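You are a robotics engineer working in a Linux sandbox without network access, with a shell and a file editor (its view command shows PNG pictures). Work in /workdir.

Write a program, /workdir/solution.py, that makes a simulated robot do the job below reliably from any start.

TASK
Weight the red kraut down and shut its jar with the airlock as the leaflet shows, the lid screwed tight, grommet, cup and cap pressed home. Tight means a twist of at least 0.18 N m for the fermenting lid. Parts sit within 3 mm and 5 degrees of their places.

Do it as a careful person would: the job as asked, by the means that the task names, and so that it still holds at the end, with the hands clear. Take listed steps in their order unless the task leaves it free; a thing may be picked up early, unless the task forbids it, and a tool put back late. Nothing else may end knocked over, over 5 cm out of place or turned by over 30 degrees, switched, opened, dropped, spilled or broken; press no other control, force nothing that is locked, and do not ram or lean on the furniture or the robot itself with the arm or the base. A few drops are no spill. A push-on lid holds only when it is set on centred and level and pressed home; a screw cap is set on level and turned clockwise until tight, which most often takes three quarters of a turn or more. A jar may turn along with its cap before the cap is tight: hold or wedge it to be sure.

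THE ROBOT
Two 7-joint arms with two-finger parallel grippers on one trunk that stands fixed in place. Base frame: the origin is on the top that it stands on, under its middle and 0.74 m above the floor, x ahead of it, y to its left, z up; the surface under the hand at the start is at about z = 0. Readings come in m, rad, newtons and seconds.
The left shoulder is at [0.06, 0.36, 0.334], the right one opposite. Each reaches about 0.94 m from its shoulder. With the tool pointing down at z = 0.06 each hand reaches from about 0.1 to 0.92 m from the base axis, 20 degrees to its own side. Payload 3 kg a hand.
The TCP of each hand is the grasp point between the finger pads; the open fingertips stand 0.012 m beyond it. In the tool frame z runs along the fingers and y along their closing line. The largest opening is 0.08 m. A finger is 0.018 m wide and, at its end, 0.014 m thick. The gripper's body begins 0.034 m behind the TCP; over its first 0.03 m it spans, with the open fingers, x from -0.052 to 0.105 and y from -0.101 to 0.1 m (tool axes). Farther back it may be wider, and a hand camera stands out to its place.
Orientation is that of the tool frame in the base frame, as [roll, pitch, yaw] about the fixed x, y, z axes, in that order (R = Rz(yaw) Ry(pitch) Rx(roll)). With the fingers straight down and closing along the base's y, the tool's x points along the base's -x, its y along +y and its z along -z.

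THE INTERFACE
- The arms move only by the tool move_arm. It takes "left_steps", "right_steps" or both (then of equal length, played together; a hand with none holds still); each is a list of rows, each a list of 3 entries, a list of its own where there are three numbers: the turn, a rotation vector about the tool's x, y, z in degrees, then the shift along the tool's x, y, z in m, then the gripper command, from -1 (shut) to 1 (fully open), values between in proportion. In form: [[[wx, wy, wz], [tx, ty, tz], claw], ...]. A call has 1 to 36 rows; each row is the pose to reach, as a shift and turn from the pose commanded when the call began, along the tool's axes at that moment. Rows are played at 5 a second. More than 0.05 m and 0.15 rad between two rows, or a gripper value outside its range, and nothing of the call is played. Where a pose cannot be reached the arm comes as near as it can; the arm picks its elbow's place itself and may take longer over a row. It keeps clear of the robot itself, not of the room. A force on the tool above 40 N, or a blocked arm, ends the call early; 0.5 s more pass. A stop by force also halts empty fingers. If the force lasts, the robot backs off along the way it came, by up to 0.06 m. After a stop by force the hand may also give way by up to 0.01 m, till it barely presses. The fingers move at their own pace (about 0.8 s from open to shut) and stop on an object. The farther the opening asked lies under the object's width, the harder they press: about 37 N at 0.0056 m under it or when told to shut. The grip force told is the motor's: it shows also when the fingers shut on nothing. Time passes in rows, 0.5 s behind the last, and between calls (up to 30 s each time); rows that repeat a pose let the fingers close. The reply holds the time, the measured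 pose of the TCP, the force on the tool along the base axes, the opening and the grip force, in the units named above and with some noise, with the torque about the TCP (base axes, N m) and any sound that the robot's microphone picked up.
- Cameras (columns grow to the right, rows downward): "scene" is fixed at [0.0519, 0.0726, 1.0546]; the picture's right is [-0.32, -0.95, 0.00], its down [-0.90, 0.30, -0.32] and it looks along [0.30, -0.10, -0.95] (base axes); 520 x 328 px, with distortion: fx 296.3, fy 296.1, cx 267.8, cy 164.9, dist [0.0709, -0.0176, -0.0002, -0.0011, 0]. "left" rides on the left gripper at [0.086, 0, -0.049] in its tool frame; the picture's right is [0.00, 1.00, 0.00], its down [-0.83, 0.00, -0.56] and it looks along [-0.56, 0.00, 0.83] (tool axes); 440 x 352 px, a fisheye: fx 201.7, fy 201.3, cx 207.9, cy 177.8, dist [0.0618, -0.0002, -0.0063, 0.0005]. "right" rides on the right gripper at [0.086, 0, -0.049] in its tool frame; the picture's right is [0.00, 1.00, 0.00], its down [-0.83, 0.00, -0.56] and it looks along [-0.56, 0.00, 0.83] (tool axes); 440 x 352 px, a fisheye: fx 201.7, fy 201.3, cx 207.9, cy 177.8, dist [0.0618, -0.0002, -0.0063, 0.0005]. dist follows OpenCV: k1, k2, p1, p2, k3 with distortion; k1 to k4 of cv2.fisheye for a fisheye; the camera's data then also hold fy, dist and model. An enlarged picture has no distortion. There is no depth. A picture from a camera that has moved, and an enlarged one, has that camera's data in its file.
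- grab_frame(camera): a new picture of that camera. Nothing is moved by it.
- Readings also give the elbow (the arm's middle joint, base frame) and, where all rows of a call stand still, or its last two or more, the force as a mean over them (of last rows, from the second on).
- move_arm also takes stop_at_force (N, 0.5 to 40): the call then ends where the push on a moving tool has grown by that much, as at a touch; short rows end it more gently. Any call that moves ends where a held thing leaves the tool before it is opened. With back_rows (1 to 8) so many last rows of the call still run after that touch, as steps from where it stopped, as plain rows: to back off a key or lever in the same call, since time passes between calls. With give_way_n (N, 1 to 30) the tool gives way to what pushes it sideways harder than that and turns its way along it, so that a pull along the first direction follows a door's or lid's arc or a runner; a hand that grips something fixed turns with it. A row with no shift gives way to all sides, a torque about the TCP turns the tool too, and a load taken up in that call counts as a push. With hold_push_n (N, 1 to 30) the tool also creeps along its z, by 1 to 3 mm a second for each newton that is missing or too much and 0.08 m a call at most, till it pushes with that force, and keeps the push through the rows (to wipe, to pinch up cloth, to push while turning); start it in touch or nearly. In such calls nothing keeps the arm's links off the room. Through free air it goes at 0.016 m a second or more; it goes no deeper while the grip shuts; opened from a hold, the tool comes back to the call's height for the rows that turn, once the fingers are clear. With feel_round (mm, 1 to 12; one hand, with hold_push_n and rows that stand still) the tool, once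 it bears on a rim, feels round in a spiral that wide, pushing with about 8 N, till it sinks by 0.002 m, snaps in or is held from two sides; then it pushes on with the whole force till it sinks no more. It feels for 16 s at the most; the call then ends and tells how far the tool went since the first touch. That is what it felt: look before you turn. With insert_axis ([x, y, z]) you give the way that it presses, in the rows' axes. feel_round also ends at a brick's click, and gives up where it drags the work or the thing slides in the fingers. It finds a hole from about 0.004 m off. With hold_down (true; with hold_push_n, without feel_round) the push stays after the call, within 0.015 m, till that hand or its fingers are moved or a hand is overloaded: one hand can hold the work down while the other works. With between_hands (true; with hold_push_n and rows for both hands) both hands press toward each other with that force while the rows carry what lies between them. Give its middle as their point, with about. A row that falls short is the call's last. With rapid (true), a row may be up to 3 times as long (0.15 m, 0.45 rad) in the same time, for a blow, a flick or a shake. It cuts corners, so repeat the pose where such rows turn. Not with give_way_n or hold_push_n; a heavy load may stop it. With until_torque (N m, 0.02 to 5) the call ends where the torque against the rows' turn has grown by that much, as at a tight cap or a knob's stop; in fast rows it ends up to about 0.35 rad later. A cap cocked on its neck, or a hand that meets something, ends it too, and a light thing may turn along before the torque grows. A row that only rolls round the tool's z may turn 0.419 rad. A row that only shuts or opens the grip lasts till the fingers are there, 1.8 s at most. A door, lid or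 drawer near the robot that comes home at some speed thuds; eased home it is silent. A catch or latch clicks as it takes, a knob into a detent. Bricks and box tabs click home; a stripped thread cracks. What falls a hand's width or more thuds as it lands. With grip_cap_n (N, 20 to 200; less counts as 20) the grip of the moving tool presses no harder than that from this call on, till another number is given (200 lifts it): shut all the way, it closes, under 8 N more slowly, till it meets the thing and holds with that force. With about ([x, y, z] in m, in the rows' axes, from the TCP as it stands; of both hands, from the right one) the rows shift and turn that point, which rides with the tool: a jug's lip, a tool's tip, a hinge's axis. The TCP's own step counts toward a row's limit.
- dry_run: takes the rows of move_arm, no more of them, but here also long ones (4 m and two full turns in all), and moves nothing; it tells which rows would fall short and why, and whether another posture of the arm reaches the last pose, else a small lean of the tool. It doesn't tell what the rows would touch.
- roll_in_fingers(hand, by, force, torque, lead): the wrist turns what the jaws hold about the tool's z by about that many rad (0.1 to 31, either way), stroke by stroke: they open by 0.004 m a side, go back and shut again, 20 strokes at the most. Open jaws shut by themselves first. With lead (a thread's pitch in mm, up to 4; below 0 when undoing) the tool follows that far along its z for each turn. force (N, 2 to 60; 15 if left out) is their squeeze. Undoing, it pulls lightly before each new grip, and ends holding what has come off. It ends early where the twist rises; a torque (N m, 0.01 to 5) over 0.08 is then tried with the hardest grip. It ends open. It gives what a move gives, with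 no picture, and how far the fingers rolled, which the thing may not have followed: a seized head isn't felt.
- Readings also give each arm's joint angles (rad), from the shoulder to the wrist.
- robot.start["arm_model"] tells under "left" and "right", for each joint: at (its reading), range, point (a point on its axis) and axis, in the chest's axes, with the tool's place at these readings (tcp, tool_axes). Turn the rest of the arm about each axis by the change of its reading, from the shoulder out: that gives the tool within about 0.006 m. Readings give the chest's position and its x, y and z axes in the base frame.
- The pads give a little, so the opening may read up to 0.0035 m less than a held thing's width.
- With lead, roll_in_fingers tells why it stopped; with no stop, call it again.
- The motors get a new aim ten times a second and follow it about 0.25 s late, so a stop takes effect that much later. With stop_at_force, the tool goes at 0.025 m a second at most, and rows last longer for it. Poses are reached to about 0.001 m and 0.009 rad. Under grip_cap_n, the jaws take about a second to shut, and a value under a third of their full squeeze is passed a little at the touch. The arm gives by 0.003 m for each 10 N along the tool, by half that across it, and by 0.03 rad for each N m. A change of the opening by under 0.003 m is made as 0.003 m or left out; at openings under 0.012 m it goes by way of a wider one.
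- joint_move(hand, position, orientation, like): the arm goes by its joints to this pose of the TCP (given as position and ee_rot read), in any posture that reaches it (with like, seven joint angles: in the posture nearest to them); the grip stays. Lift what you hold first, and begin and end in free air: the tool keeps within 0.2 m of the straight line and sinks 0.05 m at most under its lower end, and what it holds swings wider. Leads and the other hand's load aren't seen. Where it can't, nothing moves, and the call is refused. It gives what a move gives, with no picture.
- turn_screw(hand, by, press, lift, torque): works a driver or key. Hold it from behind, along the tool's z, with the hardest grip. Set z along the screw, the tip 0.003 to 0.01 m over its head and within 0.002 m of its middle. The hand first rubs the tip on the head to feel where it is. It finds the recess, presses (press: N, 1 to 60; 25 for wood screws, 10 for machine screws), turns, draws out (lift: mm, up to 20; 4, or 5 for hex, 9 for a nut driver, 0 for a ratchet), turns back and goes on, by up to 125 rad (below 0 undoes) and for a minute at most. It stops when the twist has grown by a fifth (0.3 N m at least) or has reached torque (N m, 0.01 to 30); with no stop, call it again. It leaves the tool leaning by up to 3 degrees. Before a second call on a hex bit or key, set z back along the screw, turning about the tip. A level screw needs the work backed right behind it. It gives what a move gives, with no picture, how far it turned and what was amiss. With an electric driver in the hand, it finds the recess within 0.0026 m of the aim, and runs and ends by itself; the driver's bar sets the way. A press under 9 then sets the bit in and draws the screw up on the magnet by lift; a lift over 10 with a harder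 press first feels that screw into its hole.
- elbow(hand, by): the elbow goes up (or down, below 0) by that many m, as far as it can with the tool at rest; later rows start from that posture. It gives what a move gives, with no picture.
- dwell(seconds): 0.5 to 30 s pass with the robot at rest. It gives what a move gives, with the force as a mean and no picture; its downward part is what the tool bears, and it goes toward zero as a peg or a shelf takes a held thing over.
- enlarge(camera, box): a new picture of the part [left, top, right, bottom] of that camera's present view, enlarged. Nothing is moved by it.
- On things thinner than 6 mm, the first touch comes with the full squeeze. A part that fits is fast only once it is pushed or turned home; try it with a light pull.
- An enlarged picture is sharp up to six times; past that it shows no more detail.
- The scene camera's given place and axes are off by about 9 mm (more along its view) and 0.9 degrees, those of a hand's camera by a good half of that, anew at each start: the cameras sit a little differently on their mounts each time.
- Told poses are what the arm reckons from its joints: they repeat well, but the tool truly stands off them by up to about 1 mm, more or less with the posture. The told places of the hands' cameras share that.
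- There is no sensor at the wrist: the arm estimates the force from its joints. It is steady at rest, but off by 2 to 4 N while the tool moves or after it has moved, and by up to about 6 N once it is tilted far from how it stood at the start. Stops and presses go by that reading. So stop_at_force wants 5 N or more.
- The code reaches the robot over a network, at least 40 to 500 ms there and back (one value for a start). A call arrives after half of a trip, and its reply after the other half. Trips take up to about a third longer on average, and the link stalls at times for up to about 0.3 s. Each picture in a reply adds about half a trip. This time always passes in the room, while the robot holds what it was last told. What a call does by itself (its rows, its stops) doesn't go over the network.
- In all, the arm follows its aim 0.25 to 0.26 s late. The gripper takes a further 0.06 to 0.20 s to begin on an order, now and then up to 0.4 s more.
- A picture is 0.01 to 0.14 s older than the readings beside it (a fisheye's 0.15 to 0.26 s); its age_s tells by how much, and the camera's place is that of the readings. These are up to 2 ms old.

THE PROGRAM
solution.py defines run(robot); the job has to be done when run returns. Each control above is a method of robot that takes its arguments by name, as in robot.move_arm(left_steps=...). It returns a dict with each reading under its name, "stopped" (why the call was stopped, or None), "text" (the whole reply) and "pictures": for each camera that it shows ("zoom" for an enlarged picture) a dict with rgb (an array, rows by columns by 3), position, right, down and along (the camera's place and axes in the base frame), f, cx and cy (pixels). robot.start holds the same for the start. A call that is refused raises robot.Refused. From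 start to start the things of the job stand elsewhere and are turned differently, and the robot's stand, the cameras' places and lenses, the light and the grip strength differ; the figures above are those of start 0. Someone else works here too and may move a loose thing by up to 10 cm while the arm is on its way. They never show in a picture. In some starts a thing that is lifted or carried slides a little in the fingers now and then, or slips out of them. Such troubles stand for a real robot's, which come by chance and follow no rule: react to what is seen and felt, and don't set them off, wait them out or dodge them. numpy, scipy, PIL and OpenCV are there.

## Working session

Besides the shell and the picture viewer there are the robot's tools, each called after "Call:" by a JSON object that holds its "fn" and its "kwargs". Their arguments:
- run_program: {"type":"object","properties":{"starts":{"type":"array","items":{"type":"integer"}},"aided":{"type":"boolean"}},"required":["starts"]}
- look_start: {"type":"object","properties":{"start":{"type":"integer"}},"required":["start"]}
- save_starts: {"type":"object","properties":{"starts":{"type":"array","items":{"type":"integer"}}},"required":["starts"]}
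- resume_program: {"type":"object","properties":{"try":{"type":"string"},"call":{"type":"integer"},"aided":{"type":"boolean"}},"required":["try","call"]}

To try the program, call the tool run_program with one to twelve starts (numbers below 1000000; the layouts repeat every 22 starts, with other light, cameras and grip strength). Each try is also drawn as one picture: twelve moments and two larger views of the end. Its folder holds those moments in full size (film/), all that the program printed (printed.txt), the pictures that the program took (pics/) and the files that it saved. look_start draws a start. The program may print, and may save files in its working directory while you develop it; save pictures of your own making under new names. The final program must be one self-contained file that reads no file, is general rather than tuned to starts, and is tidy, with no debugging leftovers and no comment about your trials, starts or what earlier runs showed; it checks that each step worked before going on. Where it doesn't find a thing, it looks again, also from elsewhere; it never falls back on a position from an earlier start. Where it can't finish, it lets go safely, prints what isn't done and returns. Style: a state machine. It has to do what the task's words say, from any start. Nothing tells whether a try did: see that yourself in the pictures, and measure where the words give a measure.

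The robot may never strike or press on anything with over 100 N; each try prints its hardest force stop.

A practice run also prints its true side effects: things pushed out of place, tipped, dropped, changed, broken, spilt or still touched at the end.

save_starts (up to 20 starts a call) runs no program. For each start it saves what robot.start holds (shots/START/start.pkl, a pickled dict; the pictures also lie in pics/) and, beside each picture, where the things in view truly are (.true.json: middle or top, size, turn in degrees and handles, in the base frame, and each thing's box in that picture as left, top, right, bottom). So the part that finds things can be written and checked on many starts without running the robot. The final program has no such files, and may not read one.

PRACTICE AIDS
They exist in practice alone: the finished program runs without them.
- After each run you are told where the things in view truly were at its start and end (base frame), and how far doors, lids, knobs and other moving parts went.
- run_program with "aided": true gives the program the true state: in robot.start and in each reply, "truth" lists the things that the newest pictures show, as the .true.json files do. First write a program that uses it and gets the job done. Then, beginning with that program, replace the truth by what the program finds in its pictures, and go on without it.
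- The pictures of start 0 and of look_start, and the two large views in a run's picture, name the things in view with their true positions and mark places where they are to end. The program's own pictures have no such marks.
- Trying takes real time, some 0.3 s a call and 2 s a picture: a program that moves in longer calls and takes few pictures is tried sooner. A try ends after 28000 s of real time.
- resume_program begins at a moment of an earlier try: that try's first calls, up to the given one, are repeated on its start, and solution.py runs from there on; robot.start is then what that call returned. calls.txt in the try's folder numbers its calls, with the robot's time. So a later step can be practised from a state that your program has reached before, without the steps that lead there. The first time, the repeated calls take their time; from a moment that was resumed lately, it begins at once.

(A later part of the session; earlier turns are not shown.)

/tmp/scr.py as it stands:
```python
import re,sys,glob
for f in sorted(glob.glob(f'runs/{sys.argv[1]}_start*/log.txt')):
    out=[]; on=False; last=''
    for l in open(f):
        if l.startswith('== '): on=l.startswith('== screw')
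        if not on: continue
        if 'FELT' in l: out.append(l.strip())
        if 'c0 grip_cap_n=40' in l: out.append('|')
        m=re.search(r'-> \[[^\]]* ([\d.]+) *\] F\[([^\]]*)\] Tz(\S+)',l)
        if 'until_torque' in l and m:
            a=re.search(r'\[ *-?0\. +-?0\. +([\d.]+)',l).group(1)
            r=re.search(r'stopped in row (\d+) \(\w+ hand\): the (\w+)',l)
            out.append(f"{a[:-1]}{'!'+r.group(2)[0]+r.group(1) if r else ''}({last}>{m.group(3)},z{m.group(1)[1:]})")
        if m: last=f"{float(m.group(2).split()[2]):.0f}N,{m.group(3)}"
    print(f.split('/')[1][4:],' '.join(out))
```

```bash
cd /workdir && sed -n 1565,1990p solution.py
```

```text
# ---------------------------------------------------------------- the job

class Job:
    """The state machine. Each state is a method that returns the next one; a setback leads to recover.

    prepare, then for each step: find, pick, examine, set_on, check, and where the part needs it bed, screw or
    press and check again; at last finish. A part that is hemmed in goes by drag, one that is held the wrong
    way by set_aside, and one under which something pops loose by ease."""

    PATIENCE = 19                     # setbacks that one step may take
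    AFRESH = 4, 8, 12, 16             # after so many, the part is put down and the whole table is looked over
    CHECKS = 3                        # times that a part is checked before it is set anew

    def __init__(self, robot):
        self.rig = Rig(robot)
        self.lookout = Lookout(self.rig)
        self.bodies = self.rig.bodies
        self.steps = list(STEPS)      # those still to do
        self.width = 0                # of the part, where it is gripped
        self.checks = 0               # of the part, since it was picked up
        self.fast = False             # whether it has been pressed or screwed home

    def run(self, state):
        while state:
            try:
                state = state()
            except Setback as setback:
                state = self.note(setback)

    def note(self, setback):
        print(f"{self.step.shape.name}: {setback}")
        self.rig.setbacks += 1
        return self.recover if self.rig.setbacks <= self.PATIENCE else self.give_up

    @property
    def step(self):
        return self.steps[0]

    @property
    def hand(self):
        return self.rig.busy

    @property
    def part(self):
        return self.hand.held() if self.hand.load else self.bodies[self.step.shape]

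    def seat(self):
        """The part as it is to sit: on its base, and as near to the jar's axis as that allows."""
        base = self.bodies[self.step.base].foot
        return Body(self.step.shape, [*(base + self.bodies[JAR].foot)[:2] / 2, base[2] + self.step.seat])

    def above_seat(self):
        return self.part.foot[2] - self.seat().foot[2]

    def sits(self, aside, above, tilt):
        """Whether the part is on its seat within the given bounds."""
        off = norm((self.part.foot - self.bodies[JAR].foot)[:2])
        return off < aside and abs(self.above_seat()) < above and self.part.tilt < tilt

    def worth_fastening(self):
        """Whether the part rests on its seat well enough to be made fast."""
        return self.sits(0.004, self.step.proud, self.step.askew) and self.checks < self.CHECKS

    def gripped(self):
        hand = self.hand
        return -0.002 < self.width - hand.opening < 0.004 + self.step.squash and hand.reading("gripper_force") > 1.5

    # ------------------------------------------------------------ getting the part

    def prepare(self):
        """Raises the hands and draws them back from the leaflet, then looks over the table."""
        for hand in self.rig.hands:
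            hand.rise(max(0.37 - hand.tool[2, 3], 0))
            hand.line(shift(X * min(0.5 - hand.tool[0, 3], 0)) @ hand.aim, 0.04)
            hand.parking = hand.posture
        for hand in self.rig.hands:
            self.rig.park(hand)
        self.lookout.survey()
        return self.find

    def find(self):
        if self.rig.setbacks in self.AFRESH:
            self.lookout.survey()
        self.lookout.find(self.seat())
        return self.check if self.worth_fastening() else self.pick

    def pick(self):
        """Goes to the part, makes sure that it is still there, grips it and lifts it."""
        rig, lookout, step, body = self.rig, self.lookout, self.step, self.part
        stack = lookout.stack_points() - self.seat().foot
        grasps = step.grasps(body, stack, rig.points(step.shape), lookout.ground)
        if not grasps:
            return self.drag
        tools, widths, costs = grasps
        index = rig.approach(rig.hands, tools, tools @ shift(-UP * 0.07), costs)
        hand, self.width = self.hand, widths[index]
        hand.set_opening(self.width + PLAY)
        hand.rest()
        others = lookout.hiding(body.middle, step.shape)
        seen = measure(body, [hand.view(body)], stiffness([0.003, 0.003, 0.0007], 1.5), others)
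        if not seen:
            raise Setback("it is no longer where it was")
        lookout.know(seen)
        goal = pose(swing(body.axis, seen.axis), seen.middle) @ shift(-body.middle) @ tools[index]
        hand.glide(goal @ shift(-UP * 0.03), within=0.001)
        hand.line(goal, 0.005, stop_at_force=8)
        if norm(hand.tool[:3, 3] - goal[:3, 3]) > 0.003:
            raise Setback("the fingers met something on the way")
        hand.set_opening(self.width - step.squash if step.squash else 0, grip_cap_n=step.squeeze)
        if step.squash and hand.opening < self.width - step.squash - 0.0025:
            hand.set_opening(max(self.width - step.squash, hand.opening + 0.0031))
        if not self.gripped():
            raise Setback("the fingers did not close on it")
        load = self.bodies.pop(step.shape).moved(inverse(hand.tool))
        centred = step.aside * np.sign(load.middle[1]) if self.width == step.width else 0
        hand.load, self.checks, self.fast = load.moved(shift(Y * (centred - load.middle[1]))), 0, False
        if hand.line(shift(UP * 0.02) @ hand.aim, 0.002, stop_at_force=11)["stopped"]:
            hand.line(goal, 0.002)
            self.let_go()
            raise Setback("it is stuck where it is")
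        hand.rise(0.05)
        return self.examine

    def drag(self):
        """There is no room to grip the part: draws it away from its nearest neighbour with the fingertips on top."""
        rig, body, things = self.rig, self.part, self.rig.points(self.step.shape)
        away = 0.02 * unit((body.middle - things[norm(things - body.middle).argmin()]) * [1, 1, 0])
        yaw, lean, out = grid(np.arange(0, 360, 15), spaced(-42, -12, 3), [0, 0.25, 0.5]).T
        spots = [*body.middle[:2], body.points()[:, 2].max()] + np.outer(out, away)
        tools = pose(pointing_down(yaw, lean), spots) @ shift([-PAD_HALF, 0, -FINGERTIP])
        edges = gripper_edges(0)
        free = [all(gripper_gap(each, 0, things) > 0.001 and self.lookout.ground.gap(carry(each, edges)) > 0.003
                    for each in (tool, shift(away) @ tool, tool @ shift(-UP * 0.045))) for tool in tools]
        if self.lookout.on_jar(body) or not any(free):
            raise Setback("there is no room to grip it")
        tools, costs = tools[free], (10 * out - lean / 30)[free]
        goal = tools[rig.approach(rig.hands, tools, tools @ shift(-UP * 0.07), costs)]
        hand = self.hand
        hand.set_opening(0)
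        hand.glide(shift(UP * 0.005) @ goal, 0.009)
        hand.line(shift(-UP * 0.003) @ goal, 0.001, stop_at_force=5)
        hand.line(shift(away - UP * 0.001) @ hand.aim, 0.002, stop_at_force=10)
        hand.rise(0.03)
        raise Setback("it had to be drawn clear")

    def examine(self):
        """Measures the load, and decides whether it can go to its seat as it is held."""
        self.hand.rest()
        if not self.gripped():
            raise Setback("it slipped out of the fingers")
        return self.set_on if self.measure_load() and self.let_go_height() is not None else self.set_aside

    def measure_load(self):
        dent = max(self.width - self.hand.opening - 0.0005, 0) if self.step.squash else 0
        return self.lookout.measure_load(1 - dent / (2 * self.step.shape.radius))

    def let_go_height(self):
        """How far above its seat the load can be let go; None if the way it is held won't do."""
        if self.width != self.step.width:
            return None
        return self.step.let_go_height(inverse(self.hand.load.frame), self.lookout.stack_points() - self.seat().foot)

    # ------------------------------------------------------------ setting it down

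    def set_on(self):
        """Carries the part over the jar, measures its base, lowers it to its seat and lets go."""
        rig, lookout, hand, step = self.rig, self.lookout, self.hand, self.step
        seat = self.seat()
        clear = lookout.stack_points()[:, 2].max() - seat.foot[2]
        offsets, costs = self.viewpoints(clear)
        spins = seat.frame @ pose(turn(UP, np.radians(np.arange(0, 360, 15))))[:, None]
        tools, starts = (spins @ shift(away) @ inverse(hand.load.frame) for away in (0 * offsets, offsets))
        rig.approach([hand], tools.reshape(-1, 4, 4), starts.reshape(-1, 4, 4), np.tile(costs, len(spins)))
        hand.rest()
        lookout.find_stack([hand.view()], seat.foot, lookout.MOVED)
        if norm(self.seat().foot - seat.foot) > 0.015:
            raise Setback("the jar has been moved")
        views = [hand.view(self.bodies[step.base])]
        if not lookout.measure_base(step.base, views):
            raise Setback(f"the {step.base.name} is not made out")
        hand.glide(self.aligned(clear + 0.012))
        hand.rest()
        if not self.measure_load() or self.part.tilt > 10 or self.let_go_height() is None:
            raise Setback("it has shifted in the fingers")
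        lookout.measure_base(step.base, views + [hand.view(self.bodies[step.base])])
        height = self.let_go_height()
        hand.glide(self.aligned(clear + 0.004), within=0.0005)
        hand.line(self.aligned(height or -0.003), 0.003, stop_at_force=7)
        if self.above_seat() > height + step.proud:
            raise Setback("it does not go down to its seat")
        self.let_go()
        self.lookout.suppose(self.seat().moved(shift(UP * max(self.above_seat() - height, 0))))
        return self.check

    def viewpoints(self, clear):
        """The best shifts of the load off its seat, in its own axes, to see the base past it; and their costs."""
        hand, hold = self.hand, inverse(self.hand.load.frame)
        back = unit(np.cross(hold[:3, 1], UP))
        offsets = grid([0.04, 0.065, 0.09, 0.115], [0, 0.03, -0.03, 0.06, -0.06], [clear + 0.025, clear + 0.05])
        offsets = offsets @ np.array([back, np.cross(UP, back), UP])
        marks = self.bodies[self.step.base].points()
        marks = marks[marks[:, 2] > marks[:, 2].max() - 0.024][::3]
        costs = []
        for tool in self.seat().frame @ shift(offsets) @ hold:
            sight = Sight(hand.lens, tool, hand.mount, hand.opening, [hand.load.moved(tool)])
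            costs.append(10 * (1 - sight.sees(marks).mean()) + 40 * norm(sight.eye - marks.mean(0)))
        best = np.argsort(costs)[:3]
        return offsets[best], np.array(costs)[best]

    def aligned(self, height):
        """The tool pose that has the load upright, so high above its seat."""
        return pose(swing(self.part.axis, UP), self.seat().at(height)) @ shift(-self.part.foot) @ self.hand.tool

    def let_go(self):
        hand = self.hand
        self.lookout.suppose(hand.held())
        hand.load = None
        hand.set_opening(self.width + PLAY, grip_cap_n=200)
        hand.line(hand.aim @ shift(-UP * 0.025), 0.008)
        hand.rise(0.06)
        hand.set_opening(OPEN)

    def set_aside(self):
        """Puts the part down on a free spot, turned so that it can be gripped better."""
        rig, hand, ground, shape = self.rig, self.hand, self.lookout.ground, self.step.shape
        edges = gripper_edges(self.width + PLAY)
        ways, rests = [], {0: 9 * (shape is CUP), 180: 12, **dict.fromkeys(shape.lies, 1)}
        for tool in pose(pointing_down(0, np.arange(-40, 62, 3))):
            body = hand.load.moved(tool)
            fall = max(0.003 - carry(tool, edges)[:, 2].min() + body.lowest(), 0)
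            awkward = min(cost + abs(body.tilt - tilt) / 4 for tilt, cost in rests.items())
            ways.append((awkward + 100 * fall + 50 * (fall > 0.008),
                         shift(UP * (fall - body.lowest()) - body.middle * [1, 1, 0]) @ tool))
        spots = grid(spaced(0.22, 0.42, 0.02), spaced(-0.44, 0.44, 0.02), [0])
        spots = spots[np.min([norm((spots - each.arm.point[0])[:, :2]) for each in rig.hands], 0) > 0.25]
        spots[:, 2] = ground.level(spots)
        ring = turn(UP, np.radians(np.arange(0, 360, 30))) @ X * (shape.reach + 0.025)
        even = (ground.level(spots[:, None] + ring) == spots[:, 2:]).all(1) & (spots[:, 2] < 2 * BOARD)
        things = rig.points()
        room = np.minimum(cKDTree(things).query(spots + UP * 0.02)[0], 0.12)
        chance = 0.01 * (1 + rig.setbacks) * rig.rng.random(len(spots))
        spots = spots[np.argsort(0.1 * norm(spots - hand.tool[:3, 3]) - room * even + chance)[:8]]
        tools = pose(turn(UP, np.radians(np.arange(0, 360, 20)))[:, None], spots).reshape(-1, 4, 4)
        tools = tools @ min(ways, key=lambda way: way[0])[1]
        tools = tools[[ground.gap(carry(tool, edges)) > 0.002 and gripper_gap(tool, OPEN, things) > 0.012
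                       for tool in tools]]
        index = rig.approach([hand], tools, shift(UP * 0.06) @ tools)
        hand.line(tools[index], 0.005, stop_at_force=6)
        self.let_go()
        rig.setbacks += 1
        return self.find if rig.setbacks <= self.PATIENCE else self.give_up

    # ------------------------------------------------------------ making it fast

    def check(self):
        """Looks at the part that was set: it is home, is still to be made fast, or has to be set anew."""
        step = self.step
        self.lookout.measure_set(step.shape)
        fasten = {SEAL: self.bed, LID: self.screw}.get(step.shape, step.press and self.press)
        if (self.fast or not fasten) and self.sits(*(SNAPPED if self.rig.snapped else HOME)):
            foot = self.seat().foot
            self.lookout.know(Body(step.shape, foot if fasten else [*self.part.foot[:2], foot[2]]))
            self.lookout.stack.append(self.steps.pop(0).shape)
            if step.press:
                self.rig.sounds.clear()
            self.rig.setbacks, self.checks, self.fast = 0, 0, False
            return self.find if self.steps else self.finish
        self.checks += 1
        if fasten and self.worth_fastening():
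            return fasten
        raise Setback("it does not sit as it should")

    def touch_down(self, height, opening):
        """Comes straight down on the part that was set, until the fingertips touch it at a height on it."""
        hand, shape = self.hand, self.step.shape
        tools = pose(pointing_down(np.arange(0, 360, 15)), self.part.at(height) + UP * FINGERTIP)
        self.rig.approach([hand], tools, shift(UP * 0.05) @ tools, 40 * abs(tools[:, :3, 0] @ self.part.axis))
        hand.rest()
        if not self.lookout.measure_base(shape, [hand.view(self.part)]):
            raise Setback("it is no longer where it was")
        hand.set_opening(opening)
        goal = pose(hand.aim[:3, :3], self.part.at(height) + UP * FINGERTIP)
        hand.glide(shift(UP * (shape.height - height + 0.006)) @ goal, within=0.0007)
        if not hand.line(shift(-UP * 0.008) @ goal, 0.0015, stop_at_force=6)["stopped"]:
            raise Setback("the fingertips did not meet it")
        if hand.tool[2, 3] > goal[2, 3] + 0.005:
            raise Setback("the fingertips met something else")

    def felt_above_seat(self, height):
        """How far above its seat the part is, by the fingertips that rest at a height on it."""
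        return self.hand.tool[2, 3] - FINGERTIP - self.seat().at(height)[2]

    def bed(self):
        """Pushes the seal down into the jar's mouth, very slowly because the glass stops it hard."""
        hand, (height, opening) = self.hand, self.step.press
        self.touch_down(height, opening)
        hand.line(shift(-UP * 0.018) @ hand.aim, 0.0005, stop_at_force=30)
        self.fast = abs(self.felt_above_seat(height)) < 0.0015
        hand.rise(0.05)
        return self.check

    def press(self):
        """Presses the part with the fingertips, a little harder each time, until it snaps in and stays so.

        Where nothing is heard under the hardest push, it is enough that the part is felt to be down."""
        rig, hand, (height, opening) = self.rig, self.hand, self.step.press
        self.touch_down(height, opening)
        spot, force = hand.tool[:3, 3], 2
        for harder in (7, *range(10, 31, 2)):
            heard = len(rig.sounds)
            hand.push(harder, force, spot)
            force = harder
            if len(rig.sounds) > heard:
                hand.rest(2)
            if rig.snapped:
                break
        down = self.felt_above_seat(height) < 0.0013
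        hand.relax(force)
        self.fast = rig.snapped or (down and not rig.sounds)
        if rig.sounds and not rig.snapped:
            return self.ease
        hand.rise(0.04)
        hand.set_opening(OPEN)
        return self.check

    def ease(self):
        """Something has popped loose under the part: lifts it a little, so that it can be pressed home again."""
        hand, self.width = self.hand, self.step.width
        hand.rise(0.002)
        hand.set_opening(self.width + PLAY)
        hand.line(shift(-UP * 0.013) @ hand.aim, 0.003)
        hand.set_opening(self.width - 0.003, grip_cap_n=20)
        hand.line(shift(UP * 0.003) @ hand.aim, 0.001, stop_at_force=5)
        hand.set_opening(self.width + PLAY, grip_cap_n=200)
        hand.rise(0.04)
        hand.set_opening(OPEN)
        self.checks = 0
        raise Setback("something has popped loose")

    def screw(self):
        """Screws the lid on by its knob, pressing down so that the jar cannot turn along.

        It is tight once the twist has stopped three strokes close together; if it is not down then, it is undone."""
        hand, self.width = self.hand, self.step.width
        self.touch_down(LID_TOP, self.width + 2 * PLAY)
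        stalls, turned = [], 0
        for stroke in range(30):
            if stroke == 0 or hand.roll_room[0] < (0.4 if stalls else 1.9):
                self.take_knob()
            hand.bear(15)
            room = hand.roll_room[0]
            told = hand.roll(*((10, 1.5) if stalls else (87, 2.5)), PITCH, until_torque=TWIST)["text"]
            if "out of reach" in told:
                raise Setback("the wrist does not turn any further")
            turned += room - hand.roll_room[0]
            stalls = [angle for angle in stalls if turned - angle < 0.4] + [turned] * ("torque grew" in told)
            if len(stalls) == 3 or turned > 5 * np.pi:
                break
        self.fast = len(stalls) == 3 and self.felt_above_seat(LID_TOP) < 0.0022
        hand.set_opening(self.width + 2 * PLAY)
        if len(stalls) == 3 and not self.fast:
            hand.call("roll_in_fingers", hand=hand.side, by=-turned - 1, force=35, lead=-PITCH / MM)
            hand.aim, self.checks = hand.tool, self.CHECKS
            hand.set_opening(self.width + 2 * PLAY)
        hand.rise(0.04)
        hand.set_opening(OPEN)
        return self.check

    def take_knob(self):
        """Winds the wrist back, and grips the lid's knob with the fingertips resting on the lid."""
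        hand = self.hand
        hand.bear(0)
        hand.set_opening(self.width + 2 * PLAY)
        hand.rise(0.005)
        hand.roll(np.degrees(0.55 - hand.roll_room[1]), 20)
        hand.line(shift(-UP * 0.012) @ hand.aim, 0.002, stop_at_force=5)
        hand.set_opening(0, grip_cap_n=40)
        if not self.gripped():
            raise Setback("the fingers did not close on its knob")

    # ------------------------------------------------------------ setbacks and the end

    def recover(self):
        """Backs the hand off, and takes the step up again from what it has or has not in its fingers."""
        self.back_off()
        if self.hand.load:
            return self.set_aside if self.rig.setbacks + 1 in self.AFRESH else self.examine
        return self.find if self.lookout.ground else self.prepare

    def back_off(self):
        hand, lookout = self.hand, self.lookout
        if hand.load and not self.gripped():
            lost, hand.load = hand.held(), None
            fallen = Body(lost.shape, [*lost.foot[:2], BOARD])
            lookout.suppose(self.seat().moved(shift(UP * self.step.proud)) if lookout.on_jar(lost) else fallen)
        if not hand.load and hand.asked_opening < self.width:
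            hand.set_opening(self.width + PLAY, grip_cap_n=200)
        if hand.tool[2, 3] < 0.3:
            hand.rise(0.06)
        if not hand.load:
            hand.set_opening(OPEN)

    def give_up(self):
        """Puts down what is held, and tells what is left undone."""
        print("Not done:", ", ".join(step.shape.name for step in self.steps))
        for _ in range(3):
            with contextlib.suppress(Setback):
                self.back_off()
                if self.hand.load:
                    self.set_aside()
                break
        return self.finish

    def finish(self):
        """Gets both hands clear."""
        for hand in self.rig.hands:
            with contextlib.suppress(Setback):
                self.rig.park(hand)
        if not self.steps:
            print("Done: the kraut is weighted down and the jar is shut with its airlock.")
        return None


def run(robot):
    job = Job(robot)
    job.run(job.prepare)
```

```bash
cd /workdir && awk '$2>280 && $2<780' runs/064_start200/calls.txt | awk '{printf "%s:%s:%s  ", $1,$2,substr($4,1,6)} NR%8==0{print ""}'; echo; cat devlog.py 2>/dev/null | head -80; ls; cat scr.py
```

```text
210:281.1:joint_  211:282.6:joint_  212:282.7:dry_ru  213:285.1:move_a  214:286.1:dwell  215:286.2:enlarg  216:287.3:move_a  217:288.4:dwell  
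218:290.4:move_a  219:292.9:move_a  220:294.7:move_a  221:296.3:move_a  222:297.9:move_a  223:300.6:joint_  224:301.7:dwell  225:301.7:grab_f  
226:304.3:joint_  227:306.3:joint_  228:307.4:dwell  229:307.5:enlarg  230:307.6:grab_f  231:312.4:joint_  232:315.4:joint_  233:315.5:dry_ru  
234:317.1:move_a  235:318.2:dwell  236:318.3:enlarg  237:319.4:move_a  238:320.5:dwell  239:322.2:move_a  240:323.8:move_a  241:326.4:move_a  
242:327.8:move_a  243:328.9:dwell  244:329.0:enlarg  245:331.6:joint_  246:331.6:dry_ru  247:332.7:dwell  248:332.8:grab_f  249:332.9:enlarg  
250:334.6:move_a  251:335.7:dwell  252:335.8:enlarg  253:336.0:enlarg  254:337.0:move_a  255:338.1:dwell  256:338.9:move_a  257:339.9:dwell  
258:340.7:move_a  259:341.8:dwell  260:343.7:move_a  261:345.1:move_a  262:346.5:move_a  263:347.9:move_a  264:349.4:move_a  265:351.0:joint_  
266:352.1:dwell  267:352.2:enlarg  268:352.3:enlarg  269:355.5:joint_  270:358.5:joint_  271:359.6:dwell  272:359.7:enlarg  273:359.8:enlarg  
274:361.3:joint_  275:361.4:dry_ru  276:362.4:dwell  277:362.5:enlarg  278:364.0:move_a  279:364.8:move_a  280:365.9:dwell  281:366.6:move_a  
282:367.7:dwell  283:372.2:move_a  284:373.0:move_a  285:374.2:move_a  286:375.0:move_a  287:378.4:move_a  288:379.9:move_a  289:381.5:move_a  
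290:382.3:move_a  291:389.9:move_a  292:390.7:move_a  293:399.1:move_a  294:399.9:move_a  295:407.8:move_a  296:408.6:move_a  297:410.2:move_a  
298:411.0:move_a  299:414.4:move_a  300:415.9:move_a  301:417.5:move_a  302:418.3:move_a  303:426.5:move_a  304:427.3:move_a  305:435.8:move_a  
306:436.6:move_a  307:444.2:move_a  308:445.0:move_a  309:447.2:move_a  310:448.0:move_a  311:451.2:move_a  312:453.2:move_a  313:455.2:move_a  
314:456.1:move_a  315:460.9:move_a  316:462.2:move_a  317:463.5:move_a  318:464.5:move_a  319:465.6:move_a  320:467.0:move_a  321:468.4:move_a  
322:469.8:move_a  323:471.4:joint_  324:473.3:joint_  325:474.3:dwell  326:474.4:grab_f  327:477.5:joint_  328:479.7:joint_  329:480.8:dwell  
330:480.9:enlarg  331:481.0:grab_f  332:485.1:joint_  333:488.2:joint_  334:489.4:dwell  335:489.5:enlarg  336:489.6:enlarg  337:492.6:joint_  
338:495.5:joint_  339:496.6:dwell  340:496.6:enlarg  341:496.7:enlarg  342:498.6:joint_  343:498.6:dry_ru  344:499.7:dwell  345:499.8:enlarg  
346:501.4:move_a  347:502.2:move_a  348:503.3:dwell  349:507.9:move_a  350:508.7:move_a  351:509.9:move_a  352:510.6:move_a  353:513.8:move_a  
354:515.3:move_a  355:516.9:move_a  356:517.7:move_a  357:518.6:move_a  358:519.4:move_a  359:520.3:move_a  360:521.4:move_a  361:522.4:move_a  
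362:523.5:move_a  363:524.5:move_a  364:525.9:move_a  365:527.3:move_a  366:528.7:move_a  367:531.2:joint_  368:532.3:dwell  369:532.4:grab_f  
370:535.8:joint_  371:538.5:joint_  372:539.6:dwell  373:539.7:enlarg  374:539.8:grab_f  375:543.8:joint_  376:544.9:dwell  377:545.0:enlarg  
378:545.1:enlarg  379:547.4:joint_  380:549.5:joint_  381:550.6:dwell  382:550.6:enlarg  383:550.8:enlarg  384:552.7:move_a  385:553.9:move_a  
386:556.8:joint_  387:559.6:joint_  388:559.7:grab_f  389:561.3:joint_  390:561.4:grab_f  391:563.5:joint_  392:563.6:grab_f  393:564.6:joint_  
394:565.9:joint_  395:565.9:grab_f  396:567.4:joint_  397:567.5:grab_f  398:569.0:joint_  399:569.1:grab_f  400:587.0:joint_  401:588.0:dwell  
402:588.1:grab_f  403:592.0:joint_  404:594.3:joint_  405:595.4:dwell  406:595.5:enlarg  407:595.6:grab_f  408:601.1:joint_  409:602.8:joint_  
410:604.4:joint_  411:606.0:joint_  412:606.0:dry_ru  413:607.6:move_a  414:608.7:dwell  415:608.8:enlarg  416:610.0:move_a  417:611.1:dwell  
418:613.1:move_a  419:614.7:move_a  420:615.9:move_a  421:616.7:move_a  422:619.0:move_a  423:620.3:move_a  424:621.7:move_a  425:623.1:move_a  
426:624.7:move_a  427:625.9:move_a  428:628.0:joint_  429:629.1:dwell  430:629.1:grab_f  431:632.7:joint_  432:635.3:joint_  433:636.4:dwell  
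434:636.5:enlarg  435:636.6:grab_f  436:640.1:joint_  437:642.5:joint_  438:643.5:dwell  439:643.6:enlarg  440:643.8:enlarg  441:646.1:joint_  
442:647.2:dwell  443:647.2:enlarg  444:647.4:enlarg  445:650.5:joint_  446:650.6:dry_ru  447:651.7:dwell  448:651.8:enlarg  449:653.2:move_a  
450:654.0:move_a  451:655.1:dwell  452:659.7:move_a  453:660.5:move_a  454:661.6:move_a  455:662.4:move_a  456:663.8:move_a  457:665.5:move_a  
458:667.6:move_a  459:668.4:move_a  460:669.3:move_a  461:670.1:move_a  462:671.0:move_a  463:671.8:move_a  464:672.9:move_a  465:675.3:move_a  
466:676.5:move_a  467:677.9:move_a  468:679.5:joint_  469:680.6:dwell  470:680.7:enlarg  471:680.8:enlarg  472:683.9:joint_  473:686.8:joint_  
474:688.0:dwell  475:688.0:enlarg  476:688.1:enlarg  477:691.7:joint_  478:694.7:joint_  479:695.8:dwell  480:695.9:grab_f  481:699.0:joint_  
482:700.1:dwell  483:700.2:enlarg  484:700.3:grab_f  485:707.4:joint_  486:707.5:dry_ru  487:709.1:move_a  488:710.2:dwell  489:710.3:enlarg  
490:711.3:move_a  491:712.4:dwell  492:714.2:move_a  493:715.6:move_a  494:718.4:move_a  495:719.8:move_a  496:720.9:dwell  497:721.1:enlarg  
498:723.2:joint_  499:723.3:dry_ru  500:724.4:dwell  501:724.5:grab_f  502:724.6:enlarg  503:725.8:move_a  504:726.9:dwell  505:727.0:enlarg  
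506:727.1:enlarg  507:728.0:move_a  508:729.1:dwell  509:731.0:move_a  510:732.4:move_a  511:733.8:move_a  512:735.4:move_a  513:737.0:move_a  
514:738.4:joint_  515:739.5:dwell  516:739.5:enlarg  517:739.7:enlarg  518:742.6:joint_  519:745.3:joint_  520:746.4:dwell  521:746.5:enlarg  
522:746.6:enlarg  523:748.8:joint_  524:748.9:dry_ru  525:750.0:dwell  526:750.1:enlarg  527:751.9:move_a  528:752.9:move_a  529:754.0:dwell  
530:756.1:move_a  531:758.1:move_a  532:760.1:move_a  533:762.1:move_a  534:764.1:move_a  535:766.7:dwell  536:768.9:move_a  537:770.1:move_a  
538:771.9:move_a  539:774.1:joint_  540:776.1:joint_  541:777.2:dwell  542:777.3:enlarg  543:777.4:enlarg  
build.py
core.py
data.py
ed.py
final_055.py
geo.py
lg
log.txt
mock.py
mont.py
off.py
pics
pl
runs
scr.py
shots
show.py
sm
solution.py
sq
src
src_bak_019
src_bak_025
src_bak_027
src_bak_030
src_bak_043
src_bak_053
src_bak_055
start0
track.py
v
import sys,glob,re,numpy as np
np.set_printoptions(precision=1,suppress=True)
for run in sys.argv[1:]:
  for f in sorted(glob.glob(f'runs/{run}_*/log.txt')):
    t=open(f).read()
    for blk in re.findall(r'== screw.*?(?=\n== )',t,re.S):
        rows=[]
        for l in blk.split('\n'):
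            m=re.search(r'#\d+ t\d+ (\w) move.* c0 .*-> \[(.*?)\] F\[(.*?)\] Tz(\S+)',l)
            if m: rows.append((m[1],np.array(m[2].split(),float),np.array(m[3].split(),float),l))
        if not rows: continue
        F=np.array([r[2] for r in rows]); on=F[:,2]>9
        sh=np.array([60,360 if rows[0][0]=='l' else -360]); inw=sh-rows[0][1][:2]; d=np.linalg.norm(inw); inw/=d
        print(f.split('/')[1],rows[0][0],f'd{d:.0f}','walk',(rows[-1][1]-rows[0][1])[:2],'stalls',blk.count('torque grew'),'limits',blk.count('passed its limit'),f'Fz {F[on,2].mean():.1f}±{F[on,2].std():.1f} inward {(F[on,:2]@inw).mean():.1f} lat {np.linalg.norm(F[on,:2],axis=1).mean():.1f}')
```

```bash
cd /workdir && ls src; cat build.py; cat src/devlog.py; cat src/probe_screw.py
```

```text
dev1.py
dev2.py
dev3.py
devlog.py
old
p0_head.py
p1_things.py
p2a_view.py
p2b_find.py
p3_arm.py
p4_hand.py
p5_lookout.py
p6_steps.py
p7_job.py
probe.py
probe_cap.py
probe_drag.py
probe_drag2.py
probe_drag3.py
probe_screw.py
import sys,glob
# build.py [dev tail files...] [state files (*.gz)...] : solution.py = src/p*.py (+ tails)
src=''.join(open(f).read().strip('\n')+'\n\n\n' for f in sorted(glob.glob('/workdir/src/p[0-9]*.py'))).rstrip('\n')+'\n'
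open('/workdir/core.py','w').write(src)
for f in sys.argv[1:]:
    if not f.endswith('.gz'): src+='\n\n'+open('/workdir/src/'+f+'.py').read()
src=src.replace('RESUME = []','RESUME = '+repr(['/workdir/'+f for f in sys.argv[1:] if f.endswith('.gz')]))
compile(src,'solution.py','exec'); open('/workdir/solution.py','w').write(src); print(src.count('\n'),'lines')


import pickle, time, traceback, sys, types, glob
RESUME = []
np.set_printoptions(precision=1, suppress=True, linewidth=200)
LOG = open('log.txt', 'w'); STORE = []; TRUTH = {}; HOPS = []; FITS = []; PLANS = []; T0 = time.process_time()
def log(*a):
    print(*a, file=LOG, flush=True)
NAMES = {'kraut jar': JAR, 'packing disc': DISC, 'pickling weight': WEIGHT, 'jar seal': SEAL, 'fermenting lid': LID,
         'rubber grommet': GROMMET, 'airlock cup': CUP, 'airlock bell': BELL, 'airlock cap': CAP}
NAME = {v: k for k, v in NAMES.items()}
_call = Hand.call
NCALL = [0]
def call(self, control, **k):
    NCALL[0] += 1
    short = ' '.join((f'{len(v)}r {np.round(v[-1][0], 1)} {np.array(v[-1][1]) * 1e3} c{(v[-1][2] + 1) * 40:.0f}' if a.endswith('_steps') else f'{a}={np.round(v, 3).tolist()}') for a, v in k.items() if a not in ('like', 'orientation', 'hand', 'camera'))
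    q0 = self.posture
    try:
        r = _call(self, control, **k)
        if 'like' in k: HOPS.append((self.side, q0, np.array(k['like']), self.posture))
    except Setback as e:
        if 'like' in k: HOPS.append((self.side, q0, np.array(k['like']), None))
        log(f'  #{NCALL[0]} {self.side} {control} {short} REFUSED {e} {q0.round(2).tolist()} {np.round(k.get("like", 0), 2).tolist()}'); raise
    for th in r.get('truth', []): TRUTH[th['name']] = th
    extra = [l for l in r['text'].split('\n') if not l.startswith(('stops so far', 'left_', 'right_', 'clock', 'chest', 'left joints allow', 'right joints allow'))]
    if control in ('move_arm', 'joint_move', 'roll_in_fingers'):
        dq = f" dq {abs(self.posture - k['like']).max():.2f} q{self.posture}" if 'like' in k else ''
        log(f"  #{NCALL[0]} t{r['clock']:.0f} {self.side[0]} {control[:4]} {short} -> {self.reading('position') * 1e3} F{self.reading('force')} Tz{self.reading('torque')[2]:.2f} w{self.opening * 1e3:.1f} g{self.reading('gripper_force'):.0f}{dq} {' | '.join(extra)[:600]}")
    elif control == 'dry_run' and r.get(f'{self.side} hand would fall short'):
        log(f"  #{NCALL[0]} dry {short} {r['text'][:400]}")
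    elif control == 'dwell' and any(extra): log(f"  #{NCALL[0]} dwell {' | '.join(extra)[:300]}")
    return r
Hand.call = call
_View = View.__init__
def view_init(self, picture, *a):
    _View(self, picture, *a); self.args = (picture, *a)
View.__init__ = view_init
_view = Hand.view
STATE = ['']
def view(self, *a):
    v = _view(self, *a); picture = dict(v.args[0]); picture['rgb'] = cv2.imencode('.png', picture['rgb'])[1]
    STORE.append((STATE[0], self.side, (picture, *v.args[1:5], [plain(b) for b in v.carried]), NCALL[0], dict(TRUTH))); v.number = len(STORE) - 1
    return v
Hand.view = view
def plain(b): return b and ((b.shape.name, b.foot, b.axis) if isinstance(b, Body) else ('leaflet', b.frame))
def report(kind, start, body, views, others, more=''):
    FITS.append((kind, STATE[0], [v.number for v in views], plain(start), plain(body), [plain(o) for o in others]))
    b = body or start; th = TRUTH.get(NAME.get(b.shape)); f, t = evidence(b, views, others)
    log(f"   F{len(FITS) - 1} {kind} {b.shape.name} v{[v.number for v in views]} {'' if body else 'FAILED '}foot {b.foot * 1e3} tilt {b.tilt:.1f} moved {(b.foot - start.foot) * 1e3} {degrees_between(b.axis, start.axis):.1f}deg q{f / t:.2f} o{overlap(b, views, others):.2f}",
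        f"err {(b.middle - th['centre']) * 1e3} tilt {th.get('tilt', 0)}" if th and 'centre' in th else '', more)
_measure, _identify = measure, identify
def measure(body, views, prior, others=(), *a, **k):
    r = _measure(body, views, prior, others, *a, **k); report('measure', body, r, views, others); return r
def identify(shape, views, place, others=(), *a, **k):
    r = _identify(shape, views, place, others, *a, **k); report('identify', Body.around(shape, place, UP), r[0], views, others, f'margin {r[1] * 1e3:.0f}'); return r
import gzip, io
SHAPES = {s.name: s for s in (JAR, STAND, *PARTS)}
def blank(name):
    return globals()[name].__new__(globals()[name])
def save(job, name):
    class P(pickle.Pickler):
        def reducer_override(self, o):
            if type(o).__name__ in ('Job', 'Rig', 'Hand', 'Arm', 'Lookout', 'Body', 'Lens', 'Leaflet', 'Ground', 'View'): return blank, (type(o).__name__,), o.__dict__
            return NotImplemented
        def persistent_id(self, o):
            if o is job.rig.hands[0].robot: return 'robot'
            if o is blank: return 'blank'
            if isinstance(o, Shape): return 'shape:' + o.name
            if isinstance(o, Step): return 'step:' + o.shape.name
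            if job.lookout.ground and o is job.lookout.ground.cells: return 'cells'
    job.rig.readings.pop('pictures', None)
    with gzip.open(f'state_{NCALL[0]}.gz', 'wb', 3) as f: P(f).dump((job, name, NCALL[0], TRUTH))
def restore(robot, path):
    class U(pickle.Unpickler):
        def persistent_load(self, i):
            if i == 'robot': return robot
            if i == 'blank': return blank
            if i == 'cells': return grid(np.arange(230), np.arange(500)) * Ground.CELL + Ground.CORNER
            return SHAPES[i[6:]] if i.startswith('shape:') else next(s for s in STEPS if s.shape.name == i[5:])
    job, name, NCALL[0], truth = U(gzip.open(path)).load(); TRUTH.update(truth); job.__dict__.setdefault('checks', 0); job.rig.__dict__.setdefault('setbacks', 0)
    for h in job.rig.hands: h.sounds = job.rig.__dict__.setdefault('sounds', [])
    return job, name
def wrap(name):
    old = getattr(Job, name)
    def new(self, *a):
        STATE[0] = f"{name} {self.step.shape.name if self.steps else ''}"
        log(f"== {STATE[0]} cpu{time.process_time() - T0:.0f} {a[0] if a else ''}")
        if name in ('find', 'pick', 'set_on', 'bed', 'press', 'screw', 'check'): save(self, name)
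        if name == 'find': log('   truth', ' '.join(f"{NAMES[n].name}:{np.array(t['centre']) * 1e3}t{t.get('tilt')}y{t.get('yaw')}" for n, t in TRUTH.items() if NAMES.get(n) in self.lookout.stack))
        if name == 'pick': PLANS.append(dict(step=self.step.shape.name, bodies=[plain(b) for b in self.bodies.values()], stack=[s.name for s in self.lookout.stack]))
        return old(self, *a)
    setattr(Job, name, new)
for name in ('prepare', 'find', 'pick', 'examine', 'set_on', 'set_aside', 'bed', 'ease', 'press', 'screw', 'check', 'recover', 'note', 'give_up', 'finish'):
    if hasattr(Job, name): wrap(name)
_let_go, _sits, _felt = Job.let_go, Job.sits, Job.felt_above_seat
def where(self): return f"above seat {self.above_seat() * 1e3:.1f} off jar {(self.part.foot - self.bodies[JAR].foot)[:2] * 1e3} tilt {self.part.tilt:.1f}"
def let_go(self):
    log(f"   LETGO {where(self)} lean {degrees_between(self.hand.tool[:3, 2], -UP):.0f}"); _let_go(self)
def sits(self, *a):
    r = _sits(self, *a)
    if self.lookout.on_jar(self.part): log(f"   SITS {self.step.shape.name} {r} {where(self)}")
    return r
def felt(self, h):
    r = _felt(self, h); log(f"   FELT {r * 1e3:.1f}"); return r
Job.let_go, Job.sits, Job.felt_above_seat = let_go, sits, felt
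def run(robot):
    try:
        if robot.start['clock'] > 1:
            path = next(p for p in RESUME if abs(restore(robot, p)[0].rig.readings['clock'] - robot.start['clock']) < 3)
            job, name = restore(robot, path)
            probe(job) if 'probe' in globals() else job.run(getattr(job, name))
        else:
            job = Job(robot); job.run(job.prepare)
    except Exception:
        log(traceback.format_exc()); print(traceback.format_exc()[-600:])
    log(f'cpu{time.process_time() - T0:.0f}'); print(f'calls {NCALL[0]} cpu {time.process_time() - T0:.0f}')
    pickle.dump(dict(store=STORE, hops=HOPS, truth=TRUTH, fits=FITS, plans=PLANS), open('log.pkl', 'wb'))
def old_bear(self, force):
    for share in (0.8, 0.6):
        self.rest()
        excess = np.clip(self.reading("force")[2] - force, -20, 20)
        if abs(excess) > 3:
            self.rise(share * excess * 0.0003)
def state(job, tag):
    TRUTH.clear(); job.hand.picture(); job.hand.call('grab_frame', camera='scene')
    j = TRUTH.get('kraut jar')
    s = ' '.join(f"{n.split()[-1]} {(np.array(TRUTH[n]['centre']) - j['centre'])[:2] * 1e3}" for n in ('packing disc', 'pickling weight') if n in TRUTH and j)
    line = f"{tag} jar {j and j['centre'][:2]} {j and j['yaw']} {s} lid {TRUTH.get('fermenting lid', {}).get('centre')} fast {job.fast}"
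    log('RES', line); print(line)
def probe(job):
    new_bear, hand = Hand.bear, job.hand
    for variant in VARIANTS:
        Hand.bear = variant == 'old' and old_bear or new_bear
        job.screw(); state(job, variant)
        Hand.bear = new_bear
        log('== undo')
        hand.set_opening(job.width + 2 * PLAY)
        hand.line(shift(-UP * 0.033) @ hand.aim)
        for grip in range(2):
            hand.roll(np.degrees(hand.roll_room[0] - 0.45), 20)
            hand.line(shift(-UP * 0.014) @ hand.aim, 0.002, stop_at_force=5)
            hand.set_opening(0, grip_cap_n=60)
            for stroke in range(3):
                hand.bear(18); hand.roll(-82, 4, PITCH)
            hand.line(pose(hand.aim[:3, :3], hand.tool[:3, 3]))
            hand.set_opening(job.width + 2 * PLAY); hand.rise(0.006)
        top = hand.tool[:3, 3] - UP * (0.006 + FINGERTIP + LID_TOP)
        job.lookout.know(Body(LID, top))
        hand.rise(0.04); hand.set_opening(OPEN); state(job, '  undone')
VARIANTS = ['new', 'new', 'old', 'new', 'old', 'new', 'new']
```

```bash
cd /workdir && cp solution.py final_064.py && cp -r src src_bak_064 && python3 build.py devlog
```

```text
2109 lines
```

Call:
{"fn": "run_program", "kwargs": {"starts": [200], "aided": true}}

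```text
start 200: the program ran to its end; ended at 838 s after 592 calls; force stops 0; side effects: none; picture: runs/065_start200/film.png
truly, at the start (base frame, m): kraut jar middle [0.204, -0.007, 0.061], turned 174.0 degrees; packing disc middle [0.219, 0.322, 0.025], turned 67.0 degrees; pickling weight middle [0.347, 0.315, 0.024], turned 78.0 degrees; jar seal middle [0.309, 0.186, 0.015], turned 65.0 degrees; airlock bell middle [0.311, -0.355, 0.019], turned 94.0 degrees; fermenting lid middle [0.24, -0.2, 0.03], turned -90.0 degrees; rubber grommet middle [0.432, -0.11, 0.01], turned 85.0 degrees; airlock cup middle [0.334, -0.3, 0.028], turned 104.0 degrees; airlock cap middle [0.369, -0.141, 0.023], turned -10.0 degrees; kraut jar leaflet middle [0.59, 0.0, 0.133], turned -90.0 degrees; kraut jar parts board middle [0.301, 0.227, 0.005], turned -93.0 degrees
truly, at the end (base frame, m): kraut jar middle [0.205, -0.007, 0.061], turned 175.0 degrees; packing disc middle [0.205, -0.007, 0.103], turned 152.0 degrees; pickling weight middle [0.206, -0.007, 0.106], turned 55.0 degrees; airlock bell middle [0.204, -0.008, 0.191], turned -22.0 degrees; fermenting lid middle [0.205, -0.007, 0.128], turned 102.0 degrees; rubber grommet middle [0.205, -0.007, 0.149], turned 65.0 degrees; airlock cup middle [0.205, -0.007, 0.174], turned -1.0 degrees; airlock cap middle [0.205, -0.007, 0.204], turned -20.0 degrees; blue t-shirt middle [0.285, -0.566, 0.028], its own corners (two of the hem, then the upper outer ends) [[0.222, -0.548, 0.002], [0.251, -0.635, 0.002], [0.281, -0.662, 0.001], [0.241, -0.484, 0.001]], the middle of its top edge [0.385, -0.587, 0.002], 20% lying open; kraut jar parts board middle [0.315, -0.23, 0.015], turned -90.0 degrees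; kraut jar parts board middle [0.301, 0.227, 0.005], turned -93.0 degrees
Done: the kraut is weighted down and the jar is shut with its airlock.
calls 592 cpu 72
```

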